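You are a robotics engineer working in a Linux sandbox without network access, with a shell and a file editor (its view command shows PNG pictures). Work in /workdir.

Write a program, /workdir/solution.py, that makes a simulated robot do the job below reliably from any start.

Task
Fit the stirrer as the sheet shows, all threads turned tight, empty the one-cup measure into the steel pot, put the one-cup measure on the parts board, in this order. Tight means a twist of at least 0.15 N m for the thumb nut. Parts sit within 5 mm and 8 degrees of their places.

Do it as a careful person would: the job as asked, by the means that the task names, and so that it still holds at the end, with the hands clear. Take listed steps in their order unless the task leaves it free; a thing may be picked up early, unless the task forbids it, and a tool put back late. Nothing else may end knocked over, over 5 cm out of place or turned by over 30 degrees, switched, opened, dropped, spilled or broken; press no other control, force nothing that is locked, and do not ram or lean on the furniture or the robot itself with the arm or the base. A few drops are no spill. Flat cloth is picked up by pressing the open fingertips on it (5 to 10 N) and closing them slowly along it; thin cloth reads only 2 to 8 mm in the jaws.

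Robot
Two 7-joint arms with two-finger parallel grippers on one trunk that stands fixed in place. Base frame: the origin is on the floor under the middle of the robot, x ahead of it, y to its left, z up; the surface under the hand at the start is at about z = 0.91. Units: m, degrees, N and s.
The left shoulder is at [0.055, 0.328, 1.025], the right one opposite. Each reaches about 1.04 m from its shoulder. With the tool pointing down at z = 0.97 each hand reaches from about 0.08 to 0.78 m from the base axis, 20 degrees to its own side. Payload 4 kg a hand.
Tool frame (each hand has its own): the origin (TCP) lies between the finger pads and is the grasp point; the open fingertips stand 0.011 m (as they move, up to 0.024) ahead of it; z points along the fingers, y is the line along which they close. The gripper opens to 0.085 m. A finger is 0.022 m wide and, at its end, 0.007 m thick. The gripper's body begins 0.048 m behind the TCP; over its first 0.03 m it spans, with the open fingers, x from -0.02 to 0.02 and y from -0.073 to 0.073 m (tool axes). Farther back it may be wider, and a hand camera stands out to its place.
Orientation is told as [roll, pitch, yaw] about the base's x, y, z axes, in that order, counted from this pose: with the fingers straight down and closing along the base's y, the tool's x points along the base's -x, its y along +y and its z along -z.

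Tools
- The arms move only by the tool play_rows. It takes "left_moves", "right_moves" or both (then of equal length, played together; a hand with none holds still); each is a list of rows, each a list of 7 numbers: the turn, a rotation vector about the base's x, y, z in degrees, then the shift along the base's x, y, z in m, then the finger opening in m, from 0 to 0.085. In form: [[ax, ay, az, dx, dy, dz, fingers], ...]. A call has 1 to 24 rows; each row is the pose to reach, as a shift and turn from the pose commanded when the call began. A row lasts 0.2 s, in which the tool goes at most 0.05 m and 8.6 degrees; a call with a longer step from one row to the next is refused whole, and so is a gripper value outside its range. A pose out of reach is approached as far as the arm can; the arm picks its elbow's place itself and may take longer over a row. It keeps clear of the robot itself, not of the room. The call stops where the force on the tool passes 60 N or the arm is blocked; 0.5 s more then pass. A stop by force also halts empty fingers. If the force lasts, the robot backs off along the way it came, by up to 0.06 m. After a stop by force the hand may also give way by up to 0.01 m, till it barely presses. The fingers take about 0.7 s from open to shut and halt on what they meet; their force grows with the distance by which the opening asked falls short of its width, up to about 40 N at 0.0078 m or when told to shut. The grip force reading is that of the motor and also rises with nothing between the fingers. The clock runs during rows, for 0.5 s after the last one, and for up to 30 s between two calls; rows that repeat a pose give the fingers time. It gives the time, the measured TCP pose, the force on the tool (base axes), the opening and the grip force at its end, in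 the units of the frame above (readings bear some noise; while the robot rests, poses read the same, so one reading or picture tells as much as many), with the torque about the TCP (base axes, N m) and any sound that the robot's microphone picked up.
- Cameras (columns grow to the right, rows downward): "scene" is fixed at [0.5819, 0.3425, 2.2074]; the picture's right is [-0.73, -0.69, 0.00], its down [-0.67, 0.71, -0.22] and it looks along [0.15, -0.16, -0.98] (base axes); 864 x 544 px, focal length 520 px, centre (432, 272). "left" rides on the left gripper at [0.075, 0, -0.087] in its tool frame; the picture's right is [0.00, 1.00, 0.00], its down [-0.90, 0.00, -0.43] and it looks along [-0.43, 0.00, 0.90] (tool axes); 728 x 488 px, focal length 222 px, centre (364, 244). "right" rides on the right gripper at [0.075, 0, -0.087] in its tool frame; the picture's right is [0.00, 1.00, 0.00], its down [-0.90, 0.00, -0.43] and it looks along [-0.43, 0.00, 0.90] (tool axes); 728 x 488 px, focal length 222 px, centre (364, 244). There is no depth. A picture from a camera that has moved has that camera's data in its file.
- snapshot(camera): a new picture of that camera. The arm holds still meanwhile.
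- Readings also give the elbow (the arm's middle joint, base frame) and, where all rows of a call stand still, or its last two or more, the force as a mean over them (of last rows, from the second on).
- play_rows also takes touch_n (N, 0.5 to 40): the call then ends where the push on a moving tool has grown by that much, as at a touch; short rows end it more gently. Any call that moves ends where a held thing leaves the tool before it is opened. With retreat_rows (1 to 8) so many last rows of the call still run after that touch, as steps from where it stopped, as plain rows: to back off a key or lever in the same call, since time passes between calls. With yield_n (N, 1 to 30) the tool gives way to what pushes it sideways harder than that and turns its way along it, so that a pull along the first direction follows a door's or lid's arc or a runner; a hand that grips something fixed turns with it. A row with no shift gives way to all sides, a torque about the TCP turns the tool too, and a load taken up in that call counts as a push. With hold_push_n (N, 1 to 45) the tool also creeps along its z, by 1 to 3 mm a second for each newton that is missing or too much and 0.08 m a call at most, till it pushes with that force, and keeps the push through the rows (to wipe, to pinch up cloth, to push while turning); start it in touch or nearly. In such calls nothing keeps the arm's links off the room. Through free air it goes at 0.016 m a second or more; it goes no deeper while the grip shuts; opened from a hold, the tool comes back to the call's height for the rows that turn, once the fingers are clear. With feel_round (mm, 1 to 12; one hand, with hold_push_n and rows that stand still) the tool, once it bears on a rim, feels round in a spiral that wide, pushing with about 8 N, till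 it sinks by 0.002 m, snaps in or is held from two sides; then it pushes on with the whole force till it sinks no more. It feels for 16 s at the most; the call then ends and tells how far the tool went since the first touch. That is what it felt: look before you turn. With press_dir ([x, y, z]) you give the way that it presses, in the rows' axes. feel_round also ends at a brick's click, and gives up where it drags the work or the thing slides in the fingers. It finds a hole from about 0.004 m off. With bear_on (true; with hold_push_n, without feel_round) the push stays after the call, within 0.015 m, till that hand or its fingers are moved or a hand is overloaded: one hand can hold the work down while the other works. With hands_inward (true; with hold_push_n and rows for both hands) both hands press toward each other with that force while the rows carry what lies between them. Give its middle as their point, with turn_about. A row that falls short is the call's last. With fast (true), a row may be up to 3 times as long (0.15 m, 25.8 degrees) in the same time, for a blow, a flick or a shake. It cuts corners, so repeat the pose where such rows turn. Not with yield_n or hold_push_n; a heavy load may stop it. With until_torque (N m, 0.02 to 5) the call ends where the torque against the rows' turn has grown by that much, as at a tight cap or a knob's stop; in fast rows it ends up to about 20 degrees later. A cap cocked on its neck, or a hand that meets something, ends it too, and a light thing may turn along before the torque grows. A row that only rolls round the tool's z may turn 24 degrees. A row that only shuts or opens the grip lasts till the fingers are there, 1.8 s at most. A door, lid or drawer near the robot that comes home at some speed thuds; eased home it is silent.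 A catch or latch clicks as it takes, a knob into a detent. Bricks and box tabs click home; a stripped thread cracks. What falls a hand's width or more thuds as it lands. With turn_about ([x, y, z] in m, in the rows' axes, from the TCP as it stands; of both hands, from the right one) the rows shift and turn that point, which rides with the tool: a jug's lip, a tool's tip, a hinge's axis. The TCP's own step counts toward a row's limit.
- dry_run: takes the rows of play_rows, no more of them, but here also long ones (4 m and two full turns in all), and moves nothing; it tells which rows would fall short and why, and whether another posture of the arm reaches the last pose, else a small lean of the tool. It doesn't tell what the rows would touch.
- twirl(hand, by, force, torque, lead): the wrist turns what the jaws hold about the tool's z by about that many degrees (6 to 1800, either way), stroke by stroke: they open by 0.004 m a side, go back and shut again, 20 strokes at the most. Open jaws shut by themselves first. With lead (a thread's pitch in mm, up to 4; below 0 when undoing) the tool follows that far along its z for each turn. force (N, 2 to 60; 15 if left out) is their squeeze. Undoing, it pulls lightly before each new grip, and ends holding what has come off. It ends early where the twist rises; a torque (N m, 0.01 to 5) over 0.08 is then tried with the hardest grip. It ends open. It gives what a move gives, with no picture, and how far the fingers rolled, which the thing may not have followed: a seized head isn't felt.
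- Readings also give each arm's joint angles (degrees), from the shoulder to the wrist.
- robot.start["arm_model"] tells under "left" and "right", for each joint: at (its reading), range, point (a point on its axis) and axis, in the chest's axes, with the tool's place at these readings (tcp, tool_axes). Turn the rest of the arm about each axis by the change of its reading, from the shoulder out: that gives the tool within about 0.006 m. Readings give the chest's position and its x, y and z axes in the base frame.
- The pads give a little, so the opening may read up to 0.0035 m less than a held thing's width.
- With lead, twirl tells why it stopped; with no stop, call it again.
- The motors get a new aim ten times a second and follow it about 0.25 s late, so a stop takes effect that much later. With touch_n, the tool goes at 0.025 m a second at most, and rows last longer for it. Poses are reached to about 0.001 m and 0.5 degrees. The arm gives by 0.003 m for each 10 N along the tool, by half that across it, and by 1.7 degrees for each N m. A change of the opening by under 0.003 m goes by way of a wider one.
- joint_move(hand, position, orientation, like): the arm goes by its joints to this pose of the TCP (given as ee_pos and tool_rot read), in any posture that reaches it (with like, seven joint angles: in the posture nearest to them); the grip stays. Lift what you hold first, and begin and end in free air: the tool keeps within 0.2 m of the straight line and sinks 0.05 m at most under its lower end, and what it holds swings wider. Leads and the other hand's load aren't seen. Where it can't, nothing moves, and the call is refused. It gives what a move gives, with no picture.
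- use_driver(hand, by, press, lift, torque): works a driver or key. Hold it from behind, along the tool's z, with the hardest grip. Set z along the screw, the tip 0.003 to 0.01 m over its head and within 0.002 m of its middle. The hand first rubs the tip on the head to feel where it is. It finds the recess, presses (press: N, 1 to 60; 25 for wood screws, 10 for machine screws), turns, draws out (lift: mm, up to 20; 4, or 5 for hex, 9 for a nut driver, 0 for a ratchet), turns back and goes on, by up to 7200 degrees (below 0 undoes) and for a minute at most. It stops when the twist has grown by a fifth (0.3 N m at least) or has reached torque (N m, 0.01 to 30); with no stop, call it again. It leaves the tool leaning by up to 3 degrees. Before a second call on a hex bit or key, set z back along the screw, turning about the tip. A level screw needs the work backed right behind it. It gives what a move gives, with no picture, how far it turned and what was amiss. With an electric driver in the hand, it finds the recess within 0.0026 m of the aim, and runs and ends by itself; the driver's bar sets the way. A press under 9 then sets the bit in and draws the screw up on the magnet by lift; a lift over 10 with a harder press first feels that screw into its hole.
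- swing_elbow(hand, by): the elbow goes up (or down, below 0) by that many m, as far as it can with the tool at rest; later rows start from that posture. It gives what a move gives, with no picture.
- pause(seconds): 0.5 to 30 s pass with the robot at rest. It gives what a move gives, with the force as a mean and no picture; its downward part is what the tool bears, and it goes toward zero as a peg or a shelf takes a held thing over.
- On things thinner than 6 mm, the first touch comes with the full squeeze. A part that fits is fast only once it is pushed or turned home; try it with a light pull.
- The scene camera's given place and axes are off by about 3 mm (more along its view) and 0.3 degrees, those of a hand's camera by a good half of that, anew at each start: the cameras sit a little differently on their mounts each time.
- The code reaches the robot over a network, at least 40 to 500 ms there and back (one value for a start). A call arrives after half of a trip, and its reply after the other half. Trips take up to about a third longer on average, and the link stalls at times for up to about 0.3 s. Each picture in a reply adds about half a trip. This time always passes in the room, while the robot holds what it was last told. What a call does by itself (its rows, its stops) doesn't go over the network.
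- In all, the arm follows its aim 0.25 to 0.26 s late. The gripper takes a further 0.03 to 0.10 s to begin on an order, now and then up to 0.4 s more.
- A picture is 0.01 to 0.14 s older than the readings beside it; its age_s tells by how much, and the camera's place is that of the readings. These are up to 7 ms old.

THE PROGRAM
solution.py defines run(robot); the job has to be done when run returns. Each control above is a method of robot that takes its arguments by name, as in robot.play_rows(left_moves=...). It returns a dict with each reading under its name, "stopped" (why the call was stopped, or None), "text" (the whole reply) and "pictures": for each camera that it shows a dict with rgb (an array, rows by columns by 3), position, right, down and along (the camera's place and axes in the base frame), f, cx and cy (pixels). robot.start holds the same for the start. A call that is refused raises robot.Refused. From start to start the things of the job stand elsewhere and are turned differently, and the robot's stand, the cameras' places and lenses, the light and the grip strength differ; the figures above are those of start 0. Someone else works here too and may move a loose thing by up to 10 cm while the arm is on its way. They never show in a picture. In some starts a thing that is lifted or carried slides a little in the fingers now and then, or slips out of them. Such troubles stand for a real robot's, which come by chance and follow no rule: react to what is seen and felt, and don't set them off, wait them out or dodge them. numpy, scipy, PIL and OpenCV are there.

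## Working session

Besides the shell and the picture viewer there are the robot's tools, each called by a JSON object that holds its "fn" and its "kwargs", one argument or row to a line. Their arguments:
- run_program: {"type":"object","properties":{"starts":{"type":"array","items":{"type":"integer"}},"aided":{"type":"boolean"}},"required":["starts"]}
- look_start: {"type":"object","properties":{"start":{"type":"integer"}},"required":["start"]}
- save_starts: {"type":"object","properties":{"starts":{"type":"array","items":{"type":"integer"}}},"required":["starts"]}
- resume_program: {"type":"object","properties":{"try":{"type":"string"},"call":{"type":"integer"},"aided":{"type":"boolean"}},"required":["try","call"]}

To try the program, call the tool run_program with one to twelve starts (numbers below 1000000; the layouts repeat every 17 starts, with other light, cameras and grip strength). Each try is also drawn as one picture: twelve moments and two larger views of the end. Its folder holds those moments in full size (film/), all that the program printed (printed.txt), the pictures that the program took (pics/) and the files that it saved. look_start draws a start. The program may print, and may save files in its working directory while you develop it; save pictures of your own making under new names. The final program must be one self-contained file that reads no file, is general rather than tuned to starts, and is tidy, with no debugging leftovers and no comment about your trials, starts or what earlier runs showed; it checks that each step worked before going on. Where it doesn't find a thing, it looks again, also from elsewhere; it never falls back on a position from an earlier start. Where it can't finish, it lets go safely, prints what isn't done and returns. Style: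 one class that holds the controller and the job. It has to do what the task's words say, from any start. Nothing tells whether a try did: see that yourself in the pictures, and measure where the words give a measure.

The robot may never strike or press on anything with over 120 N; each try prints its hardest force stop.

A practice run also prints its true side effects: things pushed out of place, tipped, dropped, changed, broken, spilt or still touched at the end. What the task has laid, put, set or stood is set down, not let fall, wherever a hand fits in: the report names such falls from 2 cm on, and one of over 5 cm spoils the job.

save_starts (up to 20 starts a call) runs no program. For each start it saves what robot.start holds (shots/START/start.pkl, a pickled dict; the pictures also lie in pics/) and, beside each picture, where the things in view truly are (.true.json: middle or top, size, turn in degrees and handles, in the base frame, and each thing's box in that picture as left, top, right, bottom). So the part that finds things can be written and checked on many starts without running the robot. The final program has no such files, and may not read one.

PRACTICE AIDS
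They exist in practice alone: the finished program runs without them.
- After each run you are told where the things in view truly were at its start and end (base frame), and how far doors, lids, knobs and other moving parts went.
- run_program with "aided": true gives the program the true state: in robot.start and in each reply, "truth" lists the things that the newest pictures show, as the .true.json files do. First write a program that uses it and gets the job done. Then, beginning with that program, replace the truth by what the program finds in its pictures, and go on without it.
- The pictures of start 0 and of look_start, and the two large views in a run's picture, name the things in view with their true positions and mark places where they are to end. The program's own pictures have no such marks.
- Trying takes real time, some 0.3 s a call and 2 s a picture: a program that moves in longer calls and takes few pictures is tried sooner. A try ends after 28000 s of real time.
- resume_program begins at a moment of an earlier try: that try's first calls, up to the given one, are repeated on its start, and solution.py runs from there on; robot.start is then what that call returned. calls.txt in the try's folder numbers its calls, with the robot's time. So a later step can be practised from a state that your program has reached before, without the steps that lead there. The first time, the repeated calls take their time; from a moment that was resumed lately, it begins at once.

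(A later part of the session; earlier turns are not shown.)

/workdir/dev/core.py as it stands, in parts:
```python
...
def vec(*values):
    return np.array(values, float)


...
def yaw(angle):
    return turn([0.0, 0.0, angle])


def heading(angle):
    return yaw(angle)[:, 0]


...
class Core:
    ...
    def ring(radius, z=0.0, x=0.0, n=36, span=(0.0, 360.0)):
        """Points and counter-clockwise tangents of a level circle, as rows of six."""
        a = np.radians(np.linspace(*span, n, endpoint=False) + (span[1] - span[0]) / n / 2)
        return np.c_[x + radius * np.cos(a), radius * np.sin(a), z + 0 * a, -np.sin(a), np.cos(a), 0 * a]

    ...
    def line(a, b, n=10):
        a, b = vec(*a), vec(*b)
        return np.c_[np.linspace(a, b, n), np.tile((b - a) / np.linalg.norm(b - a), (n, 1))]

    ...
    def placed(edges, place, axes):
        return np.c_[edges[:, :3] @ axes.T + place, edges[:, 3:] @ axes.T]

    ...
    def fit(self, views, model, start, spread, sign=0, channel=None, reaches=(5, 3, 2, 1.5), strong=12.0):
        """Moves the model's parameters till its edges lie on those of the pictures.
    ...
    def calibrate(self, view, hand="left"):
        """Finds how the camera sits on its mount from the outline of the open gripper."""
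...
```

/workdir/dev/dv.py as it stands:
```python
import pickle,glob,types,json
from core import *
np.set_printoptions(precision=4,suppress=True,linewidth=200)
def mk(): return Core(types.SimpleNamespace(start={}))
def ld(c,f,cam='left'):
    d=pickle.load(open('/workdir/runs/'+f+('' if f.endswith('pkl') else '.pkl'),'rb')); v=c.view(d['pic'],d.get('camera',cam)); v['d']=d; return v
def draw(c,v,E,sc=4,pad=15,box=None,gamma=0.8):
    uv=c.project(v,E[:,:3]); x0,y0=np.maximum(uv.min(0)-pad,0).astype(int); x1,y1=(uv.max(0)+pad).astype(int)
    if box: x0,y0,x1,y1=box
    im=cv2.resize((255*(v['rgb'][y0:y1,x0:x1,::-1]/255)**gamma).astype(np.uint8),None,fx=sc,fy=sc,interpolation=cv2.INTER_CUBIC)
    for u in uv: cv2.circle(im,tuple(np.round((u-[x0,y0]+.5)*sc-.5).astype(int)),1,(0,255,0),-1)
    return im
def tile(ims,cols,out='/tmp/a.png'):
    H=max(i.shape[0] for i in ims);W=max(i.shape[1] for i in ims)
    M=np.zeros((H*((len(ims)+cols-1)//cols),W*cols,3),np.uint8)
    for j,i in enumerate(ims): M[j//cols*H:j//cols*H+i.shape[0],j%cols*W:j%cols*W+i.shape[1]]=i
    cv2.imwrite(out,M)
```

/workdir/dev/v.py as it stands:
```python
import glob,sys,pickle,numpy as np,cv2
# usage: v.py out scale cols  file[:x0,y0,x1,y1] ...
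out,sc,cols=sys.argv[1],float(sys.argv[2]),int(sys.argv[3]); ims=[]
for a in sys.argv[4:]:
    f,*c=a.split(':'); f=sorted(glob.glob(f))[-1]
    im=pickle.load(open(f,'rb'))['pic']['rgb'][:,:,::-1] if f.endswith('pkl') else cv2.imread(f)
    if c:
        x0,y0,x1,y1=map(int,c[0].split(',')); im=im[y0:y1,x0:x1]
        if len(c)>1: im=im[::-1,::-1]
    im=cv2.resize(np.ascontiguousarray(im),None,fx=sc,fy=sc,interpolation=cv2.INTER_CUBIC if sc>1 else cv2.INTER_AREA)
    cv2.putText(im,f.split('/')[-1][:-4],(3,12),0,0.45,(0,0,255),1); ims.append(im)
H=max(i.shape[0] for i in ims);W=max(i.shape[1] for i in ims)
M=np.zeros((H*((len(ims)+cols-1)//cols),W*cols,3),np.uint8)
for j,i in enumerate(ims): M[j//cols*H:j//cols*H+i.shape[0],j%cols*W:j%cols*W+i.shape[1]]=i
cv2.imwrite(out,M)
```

View /tmp/a.png

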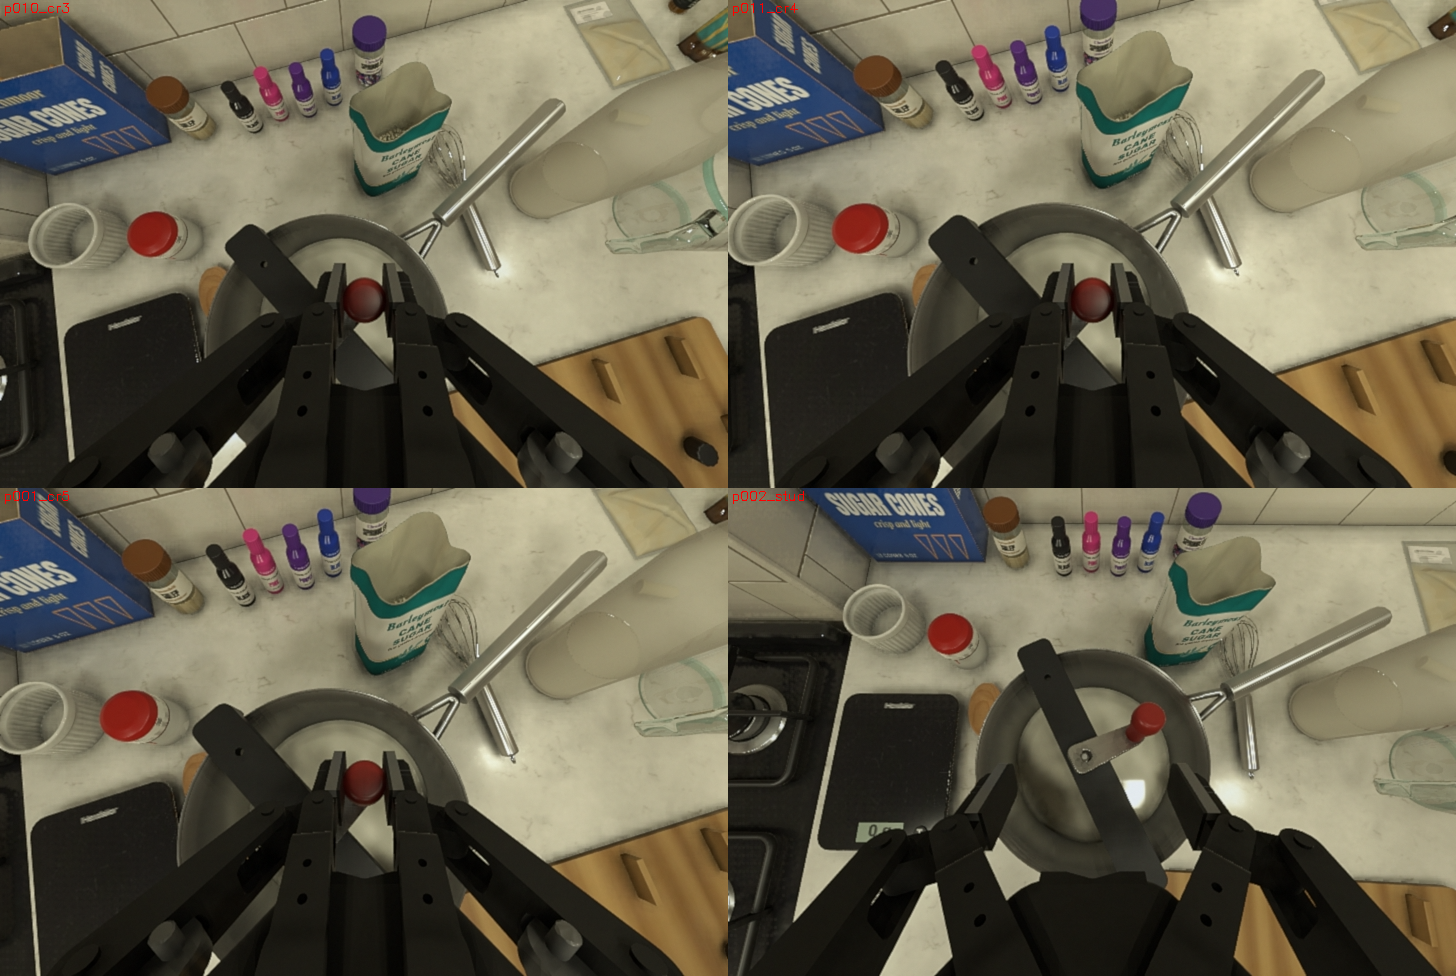

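View /workdir/start0/pics/000_scene.png

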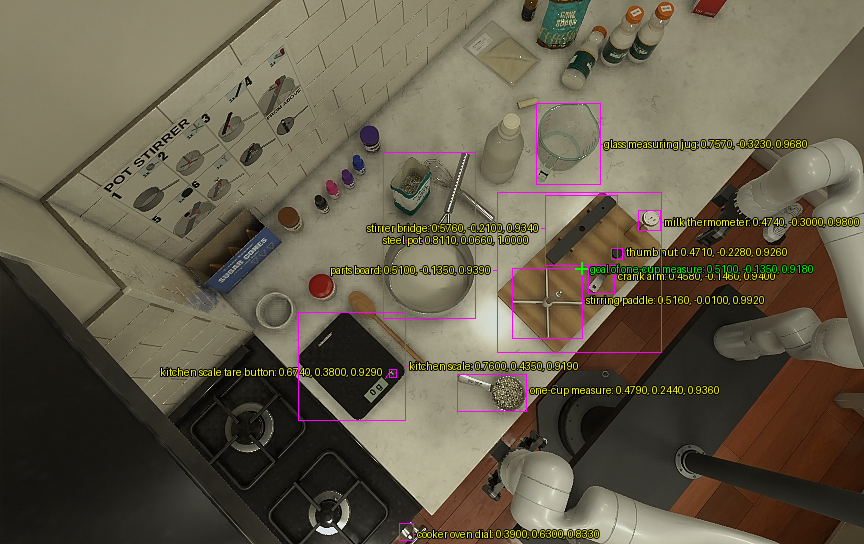

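```bash
cd /workdir; ls runs/007_start0/*.pkl; python3 dev/v.py /tmp/a.png 7 2 runs/008_start0/p002*:320,200,450,300 runs/007_start0/p*shaft.pkl:300,220,430,320; cat runs/007_start0/log.txt | cut -c1-230 | tail -22
```

```text
runs/007_start0/p001_br5.pkl
runs/007_start0/p002_br5.pkl
runs/007_start0/p003_cal.pkl
runs/007_start0/p004_shaft.pkl
runs/007_start0/p005_cr0.pkl
runs/007_start0/p006_cr0.pkl
runs/007_start0/p007_cr0.pkl
runs/007_start0/p008_cr1.pkl
runs/007_start0/p009_cr2.pkl
runs/007_start0/p010_cr3.pkl
runs/007_start0/p011_cr4.pkl
  #16 pic p006_cr0
  #17 play l t 110.6 [0.4818, -0.1757, 0.9809] [0.1, 35.0, 155.2] F [-0.6, 0.3, -0.6] T [0.0, -0.03, -0.01] w 0.0851 0.3 q [62, 32, 6, 85, 27, 36, -52]
  #18 pic p007_cr0
  #19 play l t 112.9 [0.5076, -0.1871, 0.9575] [0.3, 35.4, 155.4] F [-0.5, -0.2, -0.2] T [0.02, 0.0, -0.02] w 0.0498 0.2 q [60, 36, 6, 83, 27, 33, -51]
  #20 play l t 114.3 [0.5094, -0.1882, 0.9576] [0.0, 34.9, 154.7] F [0.5, 0.7, 0.1] T [0.0, 0.01, 0.02] w 0.0498 0.1 q [60, 37, 5, 82, 26, 34, -50]
  #21 play l t 115.7 [0.5103, -0.1898, 0.9581] [0.0, 34.9, 155.2] F [-1.1, 0.9, -0.3] T [0.02, 0.05, -0.02] w 0.0498 0.1 q [60, 37, 5, 81, 26, 34, -50]
  #22 play l t 117.0 [0.5095, -0.1891, 0.9584] [0.0, 35.0, 155.2] F [-0.5, -0.8, -0.2] T [0.0, -0.03, -0.04] w 0.0498 0.0 q [60, 37, 5, 81, 26, 34, -50]
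  #23 pic p008_cr1
  #24 play l t 119.3 [0.509, -0.1894, 0.9578] [0.0, 34.9, 154.7] F [0.5, -0.5, 0.7] T [0.01, 0.03, 0.04] w 0.0232 40.2 q [60, 37, 5, 82, 26, 34, -50]
  #25 pic p009_cr2
TRUE crank arm [0.502, -0.169, 0.94] -71.0 0 [0.918, 0.962]
  #26 play l t 122.6 [0.5086, -0.1878, 1.1496] [0.0, 34.9, 155.3] F [-0.6, 0.2, -0.4] T [0.0, 0.03, 0.03] w 0.0232 40.0 q [57, 31, 0, 56, 20, 64, -36]
  #27 play l t 126.4 [0.7929, 0.1079, 1.1519] [0.0, 35.1, 161.9] F [0.2, 0.5, 0.1] T [0.0, 0.03, 0.0] w 0.0232 39.6 q [15, 42, -5, 36, 3, 67, 0]
  #28 play l t 127.9 [0.7906, 0.1103, 1.1281] [-0.1, 35.1, 161.9] F [-0.4, 0.0, -1.1] T [-0.01, -0.02, 0.01] w 0.0232 39.8 q [14, 41, -5, 43, 3, 62, 0]
  #29 pic p010_cr3
TRUE crank arm [0.782, 0.13, 1.111] -63.0 0 [1.088, 1.133]
TRUE stirring paddle [0.769, 0.149, 1.007] -63.0 0 [0.933, 1.081]
  #30 play l t 134.4 [0.7895, 0.1113, 1.1028] [-0.1, 35.1, 161.9] F [0.6, 0.5, -0.2] T [-0.01, -0.04, -0.02] w 0.0232 40.0 q [14, 40, -5, 48, 3, 56, 0]
  #31 play l t 136.3 [0.7899, 0.1111, 1.102] [-0.1, 35.0, 161.9] F [-0.1, -0.8, 0.7] T [-0.02, 0.02, 0.04] w 0.0232 39.4 q [14, 40, -5, 48, 3, 56, 0] stopped in row 5 TOUCH
  #32 pic p011_cr4
TRUE crank arm [0.78, 0.131, 1.084] -63.0 1 [1.062, 1.107]
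TRUE stirring paddle [0.77, 0.152, 1.007] -63.0 0 [0.933, 1.081]
```

View /tmp/a.png

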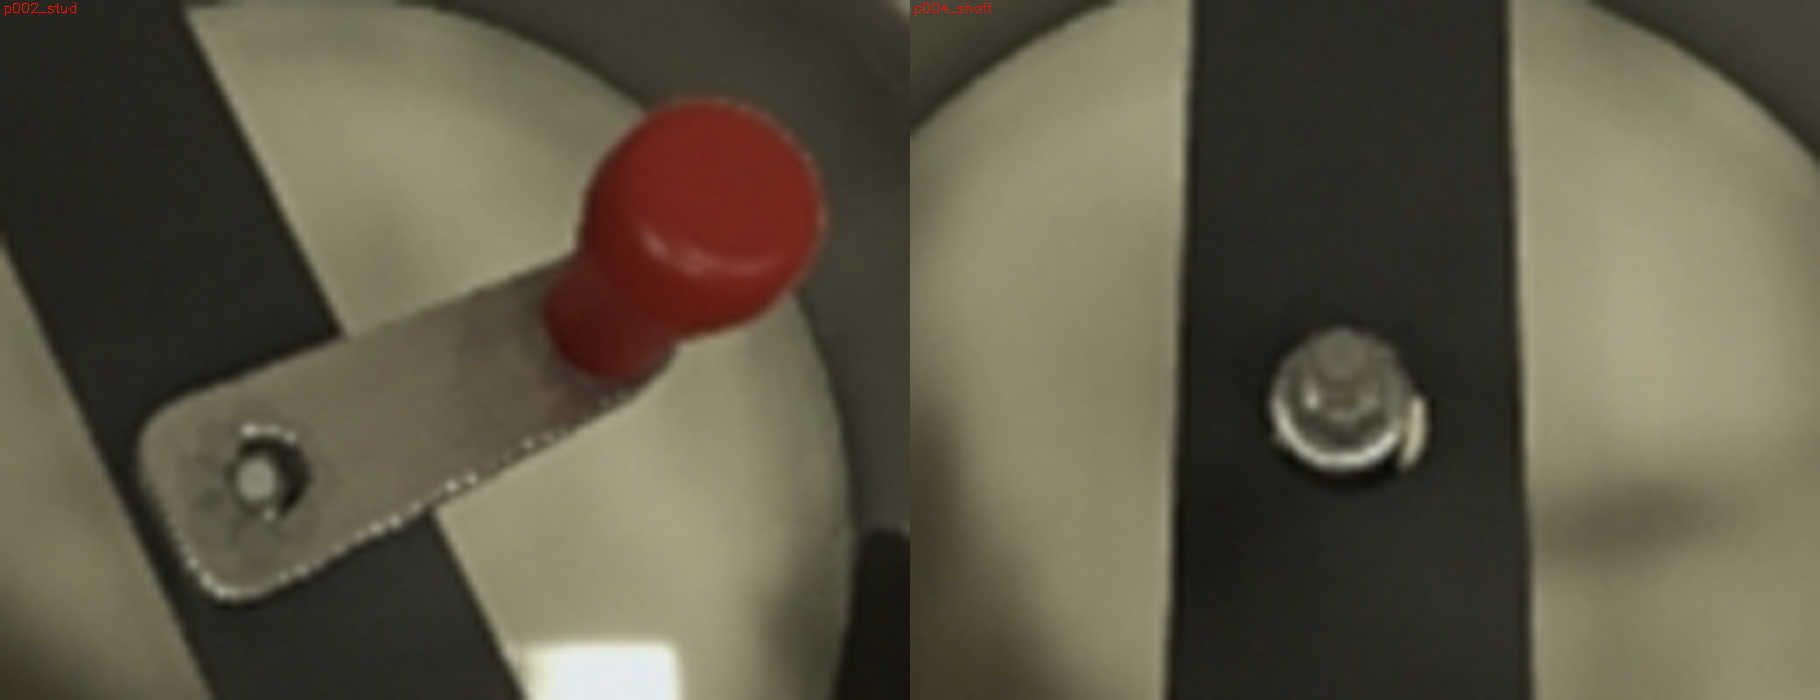

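```bash
cd /workdir; ls runs/00[2356]_start0/*.pkl runs/004_start0/*.pkl | xargs -n1 basename | tr '\n' ' '; cat dev/e4.py dev/e5.py; sed -n 1,200p dev/lib.py
```

```text
bridge1.pkl crank1.pkl pad1.pkl pad2.pkl pot1.pkl pot2.pkl sheet1.pkl sheet2.pkl sheet3.pkl therm1.pkl cup1.pkl over1.pkl over2.pkl over3.pkl over4.pkl pad1.pkl pad2.pkl pad3.pkl side1.pkl side2.pkl side3.pkl v00.pkl v01.pkl v02.pkl v03.pkl v04.pkl v05.pkl v06.pkl v07.pkl v08.pkl v09.pkl v10.pkl v11.pkl v12.pkl v13.pkl v14.pkl p001_cal.pkl p002_pad.pkl p003_padover.pkl p004_padin.pkl p005_pot.pkl p006_br0.pkl p007_br1.pkl p008_br2.pkl p009_br3.pkl p010_side.pkl p011_br4.pkl p012_br5.pkl p013_side.pkl p001_br5.pkl p002_pull.pkl p003_cal.pkl p004_shaft.pkl p005_cr0.pkl p006_cr0.pkl p007_cr1.pkl p008_cr2.pkl p009_cr3.pkl p010_cr4.pkl p011_cr5.pkl def run(robot):
    s=Dev(robot); SH=vec(.055,.328,1.025)
    s.move(vec(.33,-.58,1.2),None,'right')
    s.jm('left',vec(.55,.25,1.22),lean(-10,30),[9,4,0,78,0,68,0])
    s.calibrate(s.look(name='cal'))
    pot=s.c('steel pot',0)-0.096*heading(-64)+vec(.001,-.002,0)
    p=s.c('stirring paddle',1.02); az=bearing(pot-SH); a0=az+(s.T['stirring paddle']['yaw']+64)
    az=-32; a0=az+(s.T['stirring paddle']['yaw']+64); R=lean(a0,40)
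    s.move(p+.08*UP,R); s.settle(p,R); s.look(name='pad'); s.fingers(0.0); s.move(p+.15*UP,R)
    R=lean(az,40); s.move(pot+1.17*UP,R); s.look(name='padover'); s.settle(pot+1.045*UP,R); s.down(0.02); s.fingers(OPEN); s.look(name='padin'); s.tr('stirring paddle')
    s.move(pot+1.16*UP,R); s.look(name='pot')
    p=s.c('stirrer bridge',0.953); R=lean(s.T['stirrer bridge']['yaw'],45)
    s.move(p+.2*UP,R); s.move(p+.06*UP-.03*heading(-90),R); s.look(name='br0');  s.grip['left']=0.06; s.settle(p,R); s.look(name='br1'); s.fingers(0.0); s.look(name='br2'); s.tr('stirrer bridge')
    s.move(p+.2*UP,R)
    R=lean(26,45); s.move(pot+1.14*UP,R); s.settle(pot+1.11*UP,R); s.look(name='br3'); s.tr('stirrer bridge')
    s.jm('right',vec(.62,-.08,1.03),lean(50,85),[-15,40,-15,90,-80,60,120]); s.look('right','side'); 
    s.settle(pot+1.095*UP,R); s.look(name='br4'); s.down(0.04); s.look(name='br5'); s.look('right','side');s.tr('stirrer bridge','stirring paddle')
def run(robot):
    s=Dev(robot); SH=vec(.055,.328,1.025); s.log(list(robot.start))
    pot=vec(.77,.15,0); R=lean(26,45)
    s.settle(pot+1.095*UP,R); s.down(0.04); s.push(12); s.look(name='br5'); s.tr('stirrer bridge','stirring paddle')
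    s.move(s.pose()[0]+.005*UP,None); s.tr('stirrer bridge'); s.look(name='pull');s.tr('stirrer bridge'); s.down(0.01)
    s.fingers(0.06); s.move(pot+1.12*UP,R); s.fingers(OPEN); s.calibrate(s.look(name='cal'));  s.tr('stirrer bridge','stirring paddle')
    s.move(pot+1.09*UP-.02*heading(26),R); s.look(name='shaft')
    s.move(pot+1.16*UP,R)
    c=vec(.458,-.146,0); y=-85; knob=c+.022*heading(y); hole=c-.023*heading(y)
    R=lean(-40,35); s.move(knob+1.15*UP,R); s.move(knob+1.0*UP-.02*heading(-40),R); s.look(name='cr0')
    s.move(knob+.96*UP-.03*heading(-40),R); s.look(name='cr0')
    s.grip['left']=0.05; s.settle(knob+.956*UP,R); s.look(name='cr1'); s.fingers(0.0); s.look(name='cr2'); s.tr('crank arm')
    s.move(knob+1.15*UP,R); R=lean(-40+22,35); k=pot+.045*heading(-63); s.move(k+1.15*UP,R); s.settle(k+1.126*UP,R); s.look(name='cr3'); s.tr('crank arm','stirring paddle')
    s.down(0.04,3); s.look(name='cr4'); s.tr('crank arm','stirring paddle')
    s.push(8); s.look(name='cr5'); s.tr('crank arm','stirring paddle')
import numpy as np, cv2, pickle, json
from scipy.spatial.transform import Rotation as Rot
R0=np.diag([-1.,1.,-1.])
def rv(v): return Rot.from_rotvec(np.asarray(v,float),degrees=True).as_matrix()
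def Rz(a): return rv([0,0,a])
def Ry(a): return rv([0,a,0])
def Rx(a): return rv([a,0,0])
def from_rpy(r): return Rot.from_euler('xyz',r,degrees=True).as_matrix()@R0
def to_rpy(R): return Rot.from_matrix(R@R0.T).as_euler('xyz',degrees=True)
def tool(az,tilt,roll=180):
    """fingers lean by tilt towards azimuth az; roll 180 = camera on the far/top side"""
    return Rz(az)@Ry(-tilt)@Rz(roll)@R0
def A(*x): return np.array(x,float)
class Bot:
    def __init__(s,robot):
        s.r=robot; s.last=robot.start; s.n=0
        s.cmd={h:s.pose(h) for h in('left','right')}
        s.w={h:min(0.085,s.last[h+'_gripper_width']) for h in('left','right')}
        s.log=[]
    def pose(s,h): return np.array(s.last[h+'_ee_pos']),from_rpy(s.last[h+'_tool_rot'])
    def call(s,name,**k):
        o=getattr(s.r,name)(**k)
        if 'left_ee_pos' in o: s.last=o
        return o
    def show(s,h,tag=''):
        o=s.last
        print(tag,'t',o['t'],h,o[h+'_ee_pos'],o[h+'_tool_rot'],'F',o[h+'_ft_force'],'T',o[h+'_wrist_torque'],'w',o[h+'_gripper_width'],o[h+'_finger_force'],'q',o[h+'_joint angles'],'stop',o['stopped'])
    def move(s,h,p=None,R=None,w=None,step=0.04,ang=8,hold=0,**k):
        p0,Rs=s.cmd[h]
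        p=p0 if p is None else np.array(p,float); R=Rs if R is None else R
        if w is not None: s.w[h]=w
        d=Rot.from_matrix(R@Rs.T).as_rotvec(degrees=True)
        n=int(max(1,np.ceil(np.linalg.norm(p-p0)/step),np.ceil(np.linalg.norm(d)/ang)))
        fr=list(np.arange(1,n+1)/n)+[1.]*hold; f0=0
        while fr:
            part,fr=fr[:24],fr[24:]
            rows=[[*map(float,d*(f-f0)),*map(float,(p-p0)*(f-f0)),float(s.w[h])] for f in part]
            o=s.call('play_rows',**{h+'_moves':rows},**k); f0=part[-1]
            if o['stopped']:
                s.cmd[h]=s.pose(h); return o
        s.cmd[h]=(p,R)
        pm,Rm=s.pose(h)
        if np.linalg.norm(pm-p)>0.006: s.cmd[h]=(pm,Rm); print('short',p,pm)
        return o
    def jm(s,h,p,R,like=None):
        k={} if like is None else dict(like=list(map(float,like)))
        o=s.call('joint_move',hand=h,position=list(map(float,p)),orientation=list(map(float,to_rpy(R))),**k)
        s.cmd[h]=s.pose(h); return o
    def snap(s,c,name=None):
        o=s.call('snapshot',camera=c); pic=o['pictures'][c]
        if name:
            d={k:v for k,v in {**s.last,**o}.items() if k!='pictures'}; d['pic']=pic
            pickle.dump(d,open(name+'.pkl','wb'))
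        return pic
def truth(o,name,key='centre'):
    for t in o['truth']:
        if t['name']==name and key in t: return t
class Kin:
    def __init__(s,start,h):
        m=start['arm_model'][h]; c=np.array(start['chest position'])
        s.at=np.array(m['at']); s.lo,s.hi=np.array(m['range']).T
        s.pt=np.array(m['point'])+c; s.ax=np.array(m['axis']); s.ax/=np.linalg.norm(s.ax,axis=1)[:,None]
        s.tcp=np.array(m['tcp'])+c; s.R=from_rpy(start[h+'_tool_rot'])
    def fk(s,q):
        Rs=Rot.from_rotvec(s.ax*np.radians(np.array(q)-s.at)[:,None]).as_matrix()
        R=np.eye(3); t=np.zeros(3); P=[];W=[]
        for i in range(7):
            P.append(R@s.pt[i]+t); W.append(R@s.ax[i])
            t=t+R@(s.pt[i]-Rs[i]@s.pt[i]); R=R@Rs[i]
        return R@s.tcp+t,R@s.R,np.array(P),np.array(W)
    def ik(s,p,R,q0,pref=None,it=80):
        q=np.array(q0,float)
        for k in range(it):
            pp,RR,P,W=s.fk(q)
            e=np.r_[p-pp,0.3*Rot.from_matrix(R@RR.T).as_rotvec()]
            J=np.vstack([np.cross(W,pp-P).T,0.3*W.T])
            Ji=J.T@np.linalg.inv(J@J.T+1e-4*np.eye(6))
            d=Ji@e
            if pref is not None and k<it-15: d+=0.3*(np.eye(7)-Ji@J)@np.radians(pref-q)
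            d*=min(1,0.3/max(1e-9,abs(d).max()))
            q=np.clip(q+np.degrees(d),s.lo+1,s.hi-1)
        return q,np.linalg.norm(e)
def project(pic,P):
    d=np.asarray(P,float)-pic['position']; z=d@pic['along']
    return np.stack([pic['cx']+pic['f']*(d@pic['right'])/z,pic['cy']+pic['f']*(d@pic['down'])/z],-1)
def ray(pic,u,v): return pic['along']+(u-pic['cx'])/pic['f']*pic['right']+(v-pic['cy'])/pic['f']*pic['down']
def onz(pic,u,v,z):
    r=ray(pic,u,v); return pic['position']+r*(z-pic['position'][2])/r[2]
def rect(pic,c,yaw,L,W,res,grid=0):
    xs=np.arange(-L/2,L/2+1e-9,res); ys=np.arange(W/2,-W/2-1e-9,-res)
    X,Y=np.meshgrid(xs,ys); P=np.stack([X,Y,0*X],-1)@Rz(yaw).T+c
    uv=(project(pic,P)-0.5).astype(np.float32)
    im=cv2.remap(pic['rgb'],uv[...,0],uv[...,1],cv2.INTER_CUBIC)
    if grid:
        for x in np.arange(-np.floor(L/2/grid)*grid,L/2,grid):
            j=int(round((x+L/2)/res)); im[::4,j]=(0,255,255) if abs(x)>1e-6 else (255,0,0); cv2.putText(im,'%d'%round(x*1000),(j+2,10),0,0.35,(255,255,0),1)
        for y in np.arange(-np.floor(W/2/grid)*grid,W/2,grid):
            j=min(im.shape[0]-1,int(round((W/2-y)/res))); im[j,::4]=(0,255,255) if abs(y)>1e-6 else (255,0,0); cv2.putText(im,'%d'%round(y*1000),(2,j-2),0,0.35,(255,255,0),1)
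    return im
```

```bash
cd /workdir; python3 dev/v.py /tmp/a.png 0.8 3 runs/003_start0/side{1,2,3}.pkl runs/003_start0/pad{1,2,3}.pkl runs/005_start0/p010_side.pkl runs/005_start0/p013_side.pkl runs/003_start0/cup1.pkl
```

```text
(no output)
```

View /tmp/a.png

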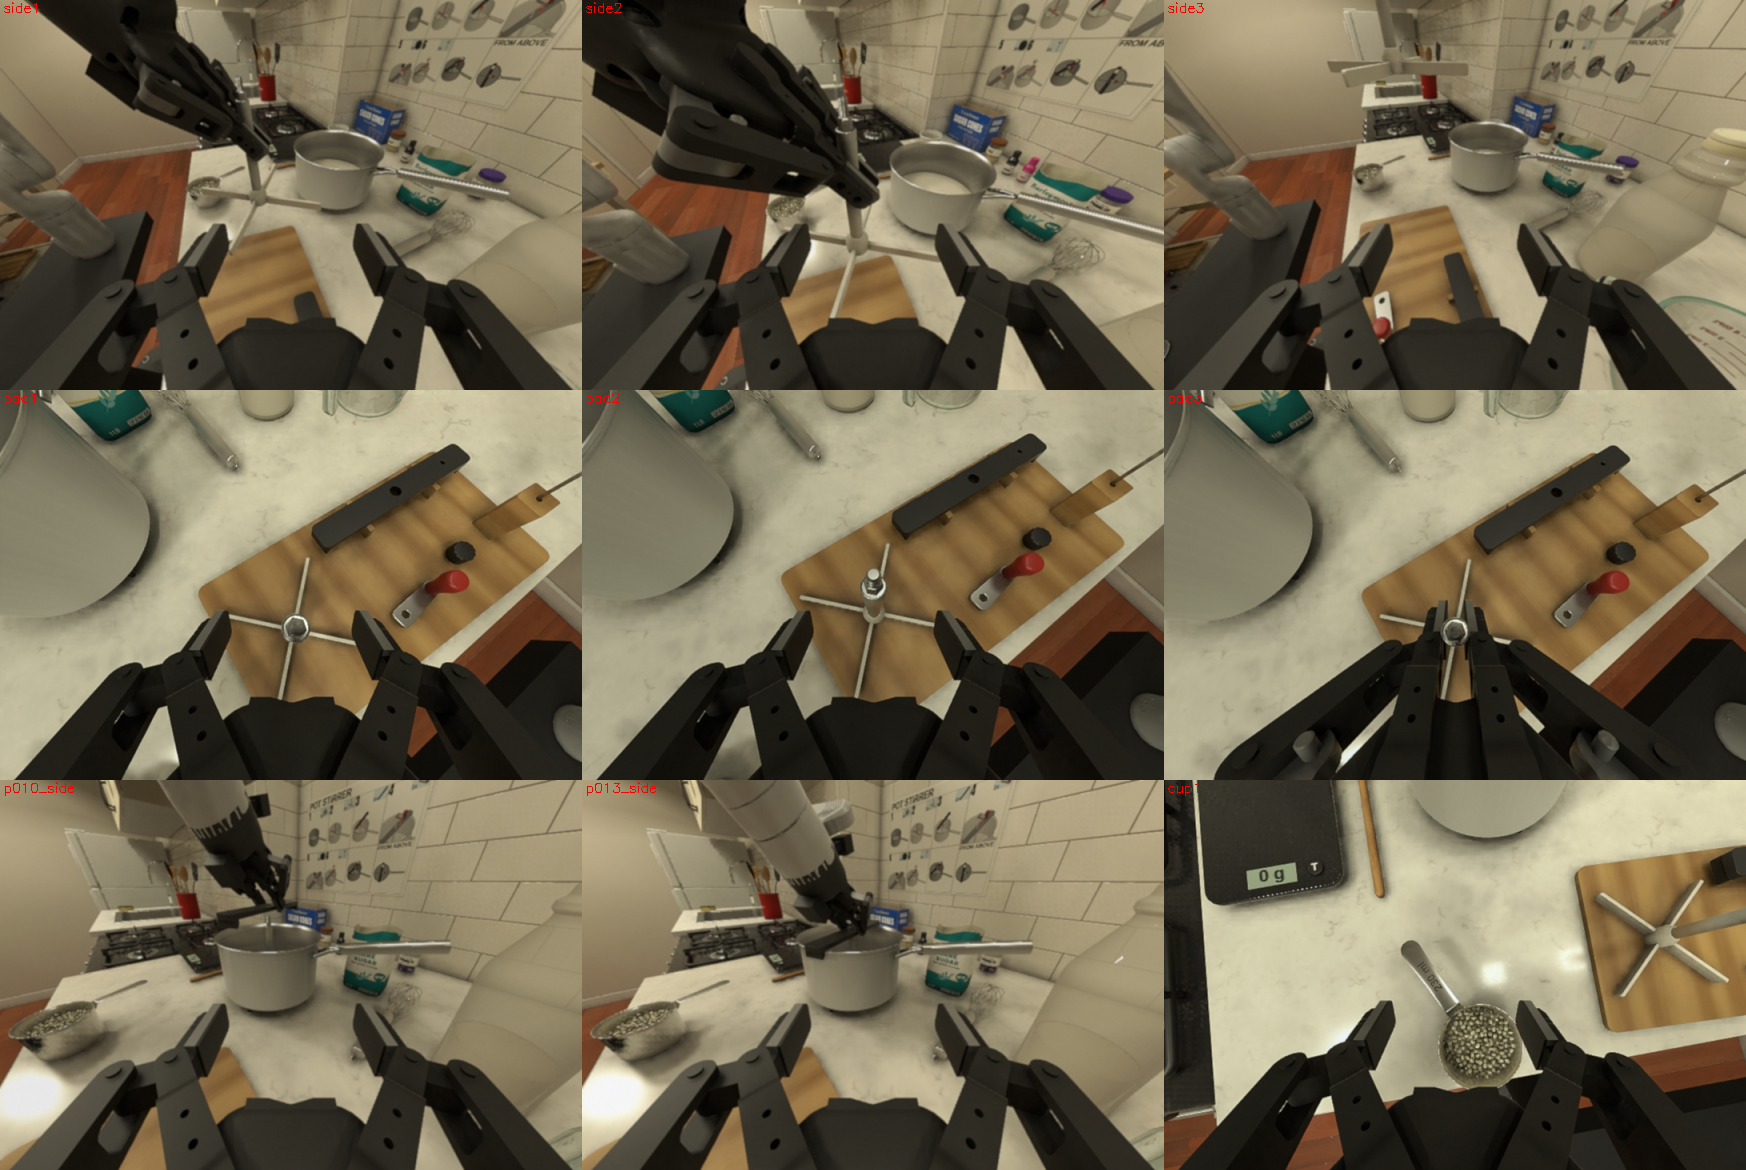

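```bash
cd /workdir; python3 dev/v.py /tmp/a.png 3 3 runs/007_start0/p005_cr0.pkl:270,180,470,380 runs/007_start0/p006_cr0.pkl:270,180,470,380 runs/007_start0/p007_cr0.pkl:270,180,470,380 runs/007_start0/p008_cr1.pkl:270,180,470,380 runs/008_start0/p003_n0.pkl:240,180,440,380 runs/008_start0/p004_n1.pkl:260,180,460,380
```

```text
(no output)
```

View /tmp/a.png

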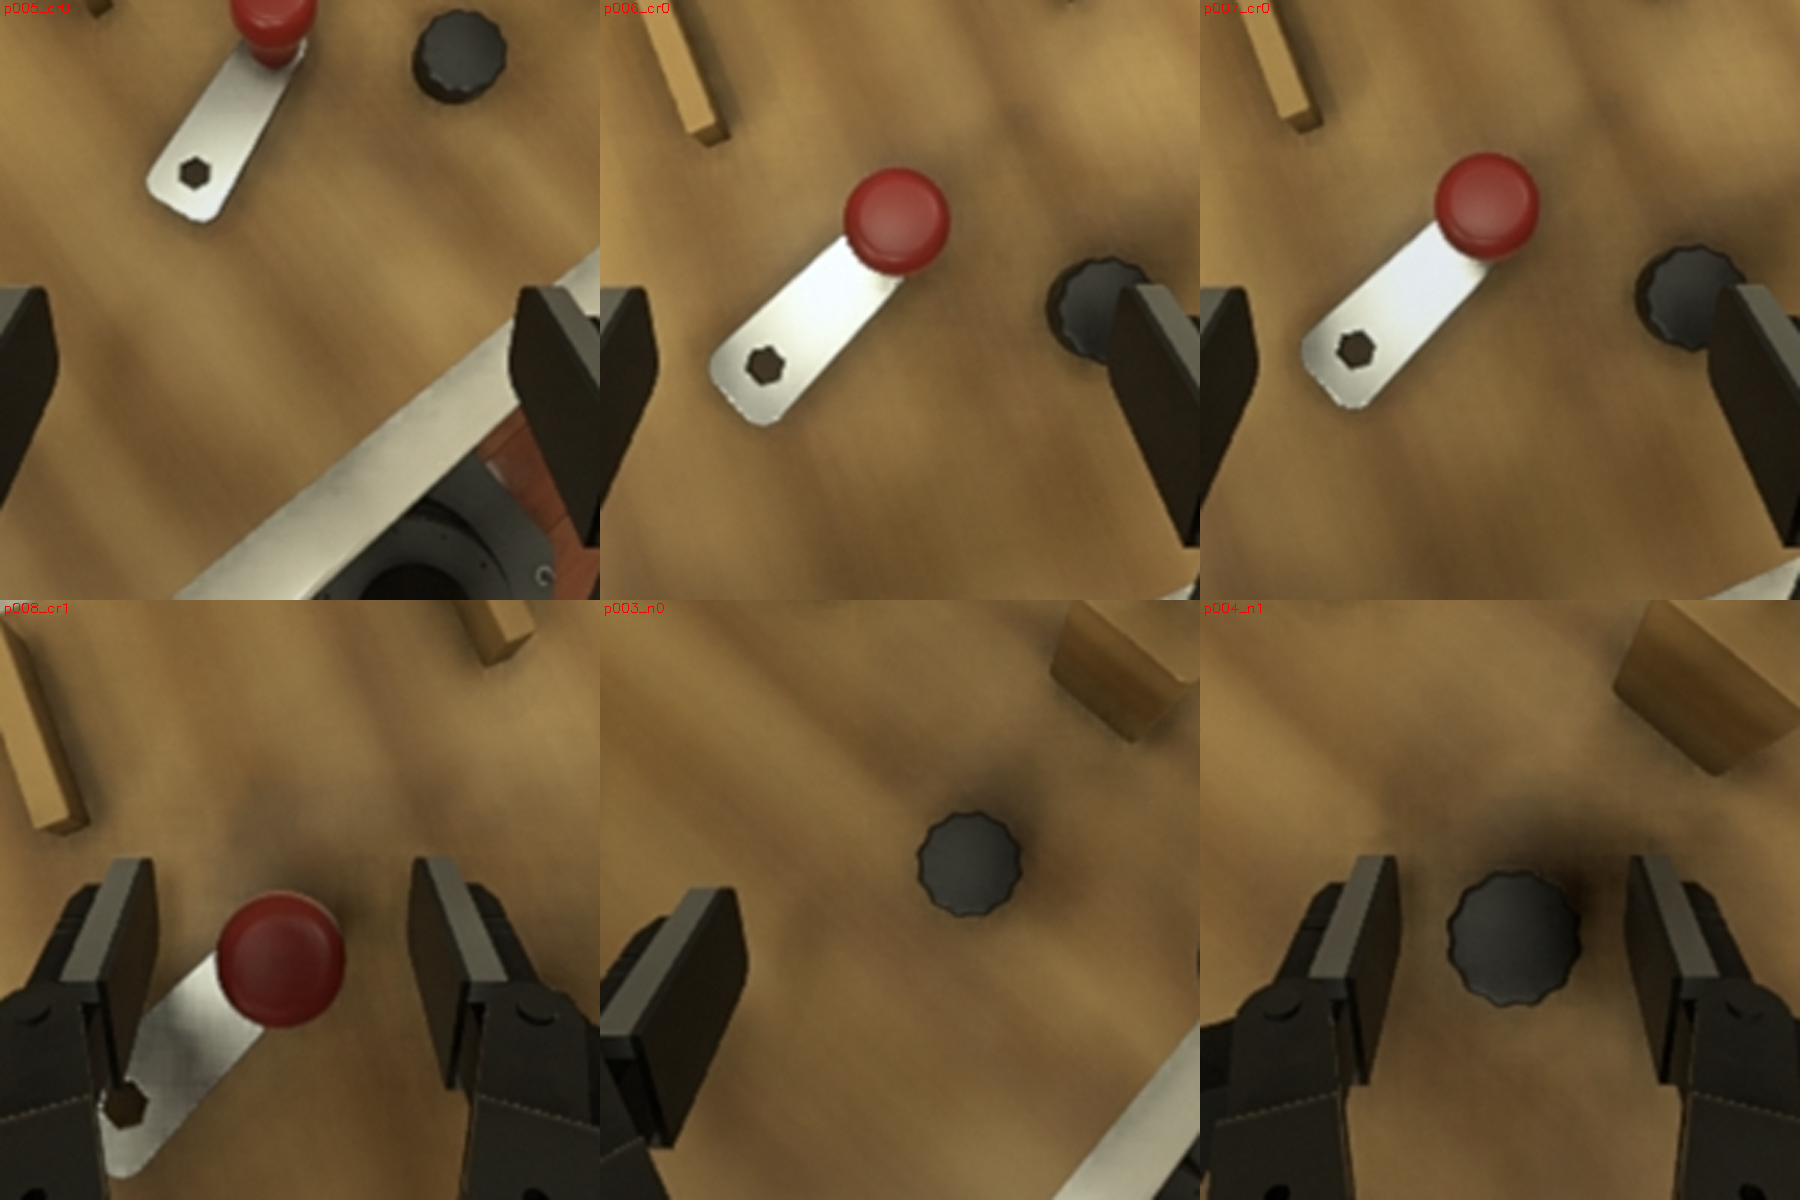

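```bash
cd /workdir/dev; cat > f1.py <<'E'
from dv import *
c=mk()
v=ld(c,'007_start0/p003_cal'); c.mount=v['d']['mount']; print(c.calibrate(ld(mk(),'007_start0/p003_cal')))
V=[ld(c,'007_start0/'+n) for n in('p005_cr0','p006_cr0','p007_cr0','p008_cr1')]
def hexagon(af,z,phase=0,n=3):
    r=af/2; e=r*np.tan(np.pi/6)*0.6
    return np.concatenate([c.placed(c.line([r,-e,z],[r,e,z],n),np.zeros(3),yaw(phase+60*k)) for k in range(6)])
def model(x,view):
    X,Y,a,z,w,back,af,ph,kx,kr,kz=x
    E=np.r_[c.line([-.006,-w,z],[.028,-w,z],14),c.line([.028,w,z],[-.006,w,z],14),c.line([-back,.006,z],[-back,-.006,z],5),hexagon(af,z,ph),c.ring(kr,kz,kx,24)]
    return c.placed(E,vec(X,Y,0),yaw(a))
h=vec(.502,-.169,0)-.023*heading(-71)
for ph in(0,30):
  x,sh=c.fit(V[:3],model,[h[0],h[1],-71,.924,.011,.011,.0085,ph,.045,.012,.957],[.003,.003,4,.003,.001,.001,.001,10,.002,.001,.004],strong=30,reaches=(5,3,2,1.5,1.5))
  print(x,sh)
tile([draw(c,v,model(x,v),6) for v in V],2)
E
python3 f1.py
```

```text
(array([ 0.0004, -0.0002, -0.0025, -0.016 ,  0.0009,  0.0668]), np.float64(0.9111111111111111))
[  0.4938  -0.1465 -70.5187   0.9251   0.0108   0.012    0.0088  -0.5142   0.0459   0.0112   0.9586] 0.8977777777777778
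[  0.4938  -0.1465 -70.554    0.9251   0.0108   0.012    0.0087  22.2527   0.0459   0.0112   0.9586] 0.8844444444444445
```

View /tmp/a.png

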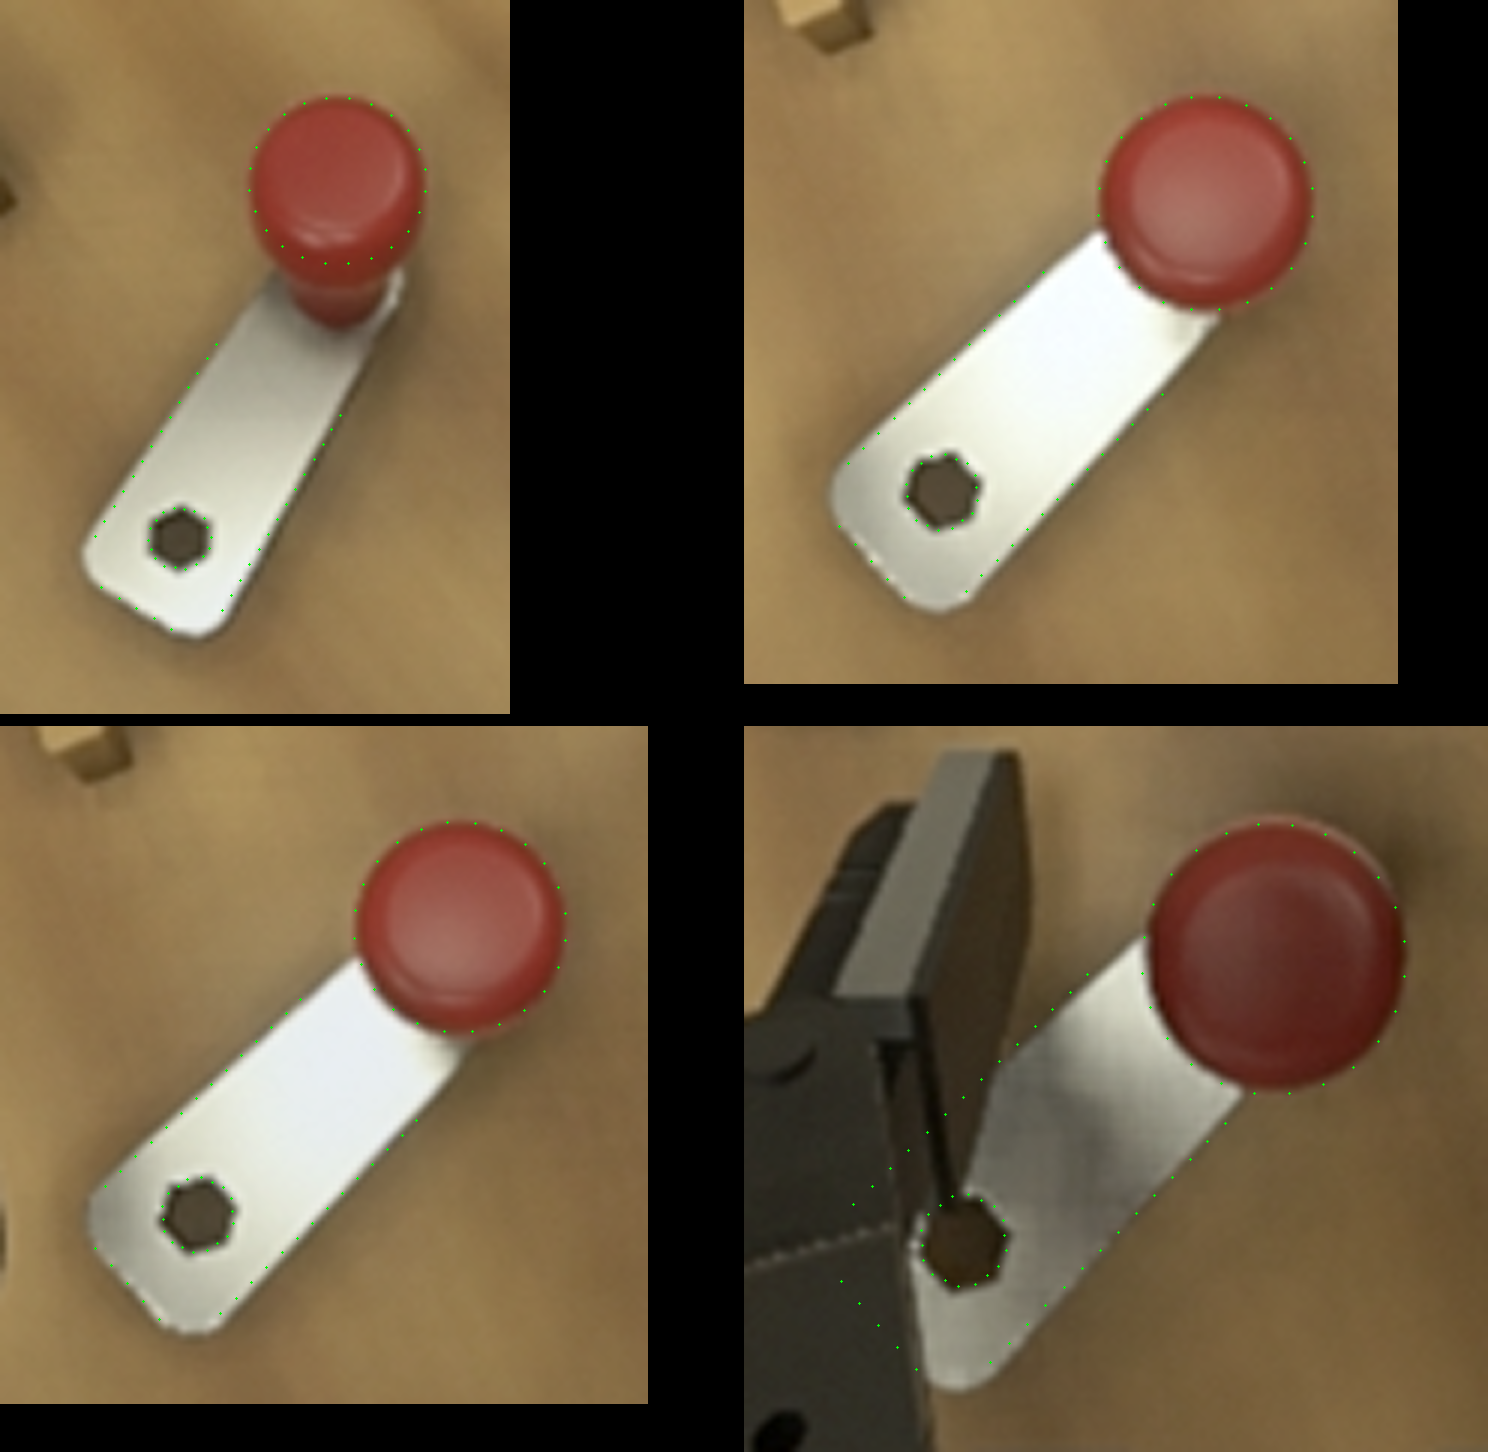

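```bash
cd /workdir/dev; cat > f1.py <<'E'
from dv import *
c=mk()
c.calibrate(ld(mk(),'007_start0/p003_cal'))
V=[ld(c,'007_start0/'+n) for n in('p005_cr0','p006_cr0','p007_cr0','p008_cr1')]
def hexagon(af,z,phase=0,n=3):
    r=af/2; e=r*np.tan(np.pi/6)*0.6
    return np.concatenate([c.placed(c.line([r,-e,z],[r,e,z],n),np.zeros(3),yaw(phase+60*k)) for k in range(6)])
def model(x,view):
    X,Y,a,z,w,w2,back,af,ph,kx,kr,kz=x
    E=np.r_[c.line([-.006,-w,z],[.028,-w2,z],14),c.line([.028,w2,z],[-.006,w,z],14),c.line([-back,.006,z],[-back,-.006,z],5),hexagon(af,z,ph),c.ring(kr,kz,kx,24)]
    return c.placed(E,vec(X,Y,0),yaw(a))
h=vec(.502,-.169,0)-.023*heading(-71)
for vs,sz in((V[:3],.003),(V[1:3],1e-5)):
  x,sh=c.fit(vs,model,[h[0],h[1],-71,.924,.011,.011,.011,.0085,0,.045,.012,.957],[.003,.003,4,sz,.001,.001,.001,.001,10,.002,.001,.004 if sz>1e-4 else sz],strong=30,reaches=(5,3,2,1.5,1.5))
  print(x,sh)
v=ld(c,'007_start0/p004_shaft'); print(v['at'])
def m2(x,view): return c.placed(c.ring(x[2],1.057,0,36),vec(x[0],x[1],0),np.eye(3))
x,sh=c.fit([v],m2,[.769,.149,.0065],[.003,.003,.001],0,c.grey,strong=20); print(x,sh)
ims=[draw(c,v,m2(x,v),14,10)]
v=ld(c,'005_start0/p004_padin'); print(v['at'])
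def m2(x,view): return c.placed(c.ring(x[2],1.057,0,36),vec(x[0],x[1],0),np.eye(3))
x,sh=c.fit([v],m2,[.769,.149,.0065],[.003,.003,.001],0,c.grey,strong=20); print(x,sh)
ims+=[draw(c,v,m2(x,v),10,10)]
v=ld(c,'003_start0/pad2'); print(v['at'])
ims+=[draw(c,v,c.placed(np.r_[c.ring(.0025,1.066),c.ring(.0065,1.044)],vec(.516,-.010,0),np.eye(3)),10,10)]
tile(ims,3)
E
python3 f1.py; sed -n 44,60p ../runs/007_start0/calls.txt | cut -c1-150
```

```text
[  0.4938  -0.1465 -70.3834   0.9252   0.0116   0.0101   0.012    0.0088  -0.5358   0.0459   0.0112   0.9582] 0.96
[  0.4938  -0.1463 -70.3445   0.924    0.0116   0.0102   0.0121   0.0089  -0.6858   0.0462   0.0113   0.957 ] 0.9933333333333333
[0.7445 0.1354 1.2046]
[0.7696 0.1498 0.0066] 0.9166666666666666
[0.7704 0.1497 1.1531]
[0.77   0.1507 0.0063] 0.9166666666666666
[0.4987 0.0014 1.1283]
44 86.4 s snapshot
45 89.3 s play_rows
46 89.7 s snapshot
47 92.0 s play_rows
48 93.3 s play_rows
49 94.9 s play_rows
50 95.4 s snapshot
51 97.0 s play_rows
52 97.5 s snapshot
53 99.7 s play_rows
54 103.7 s play_rows
55 106.1 s play_rows
56 106.5 s snapshot
57 108.8 s play_rows
58 109.2 s snapshot
59 110.6 s play_rows
60 111.1 s snapshot
```

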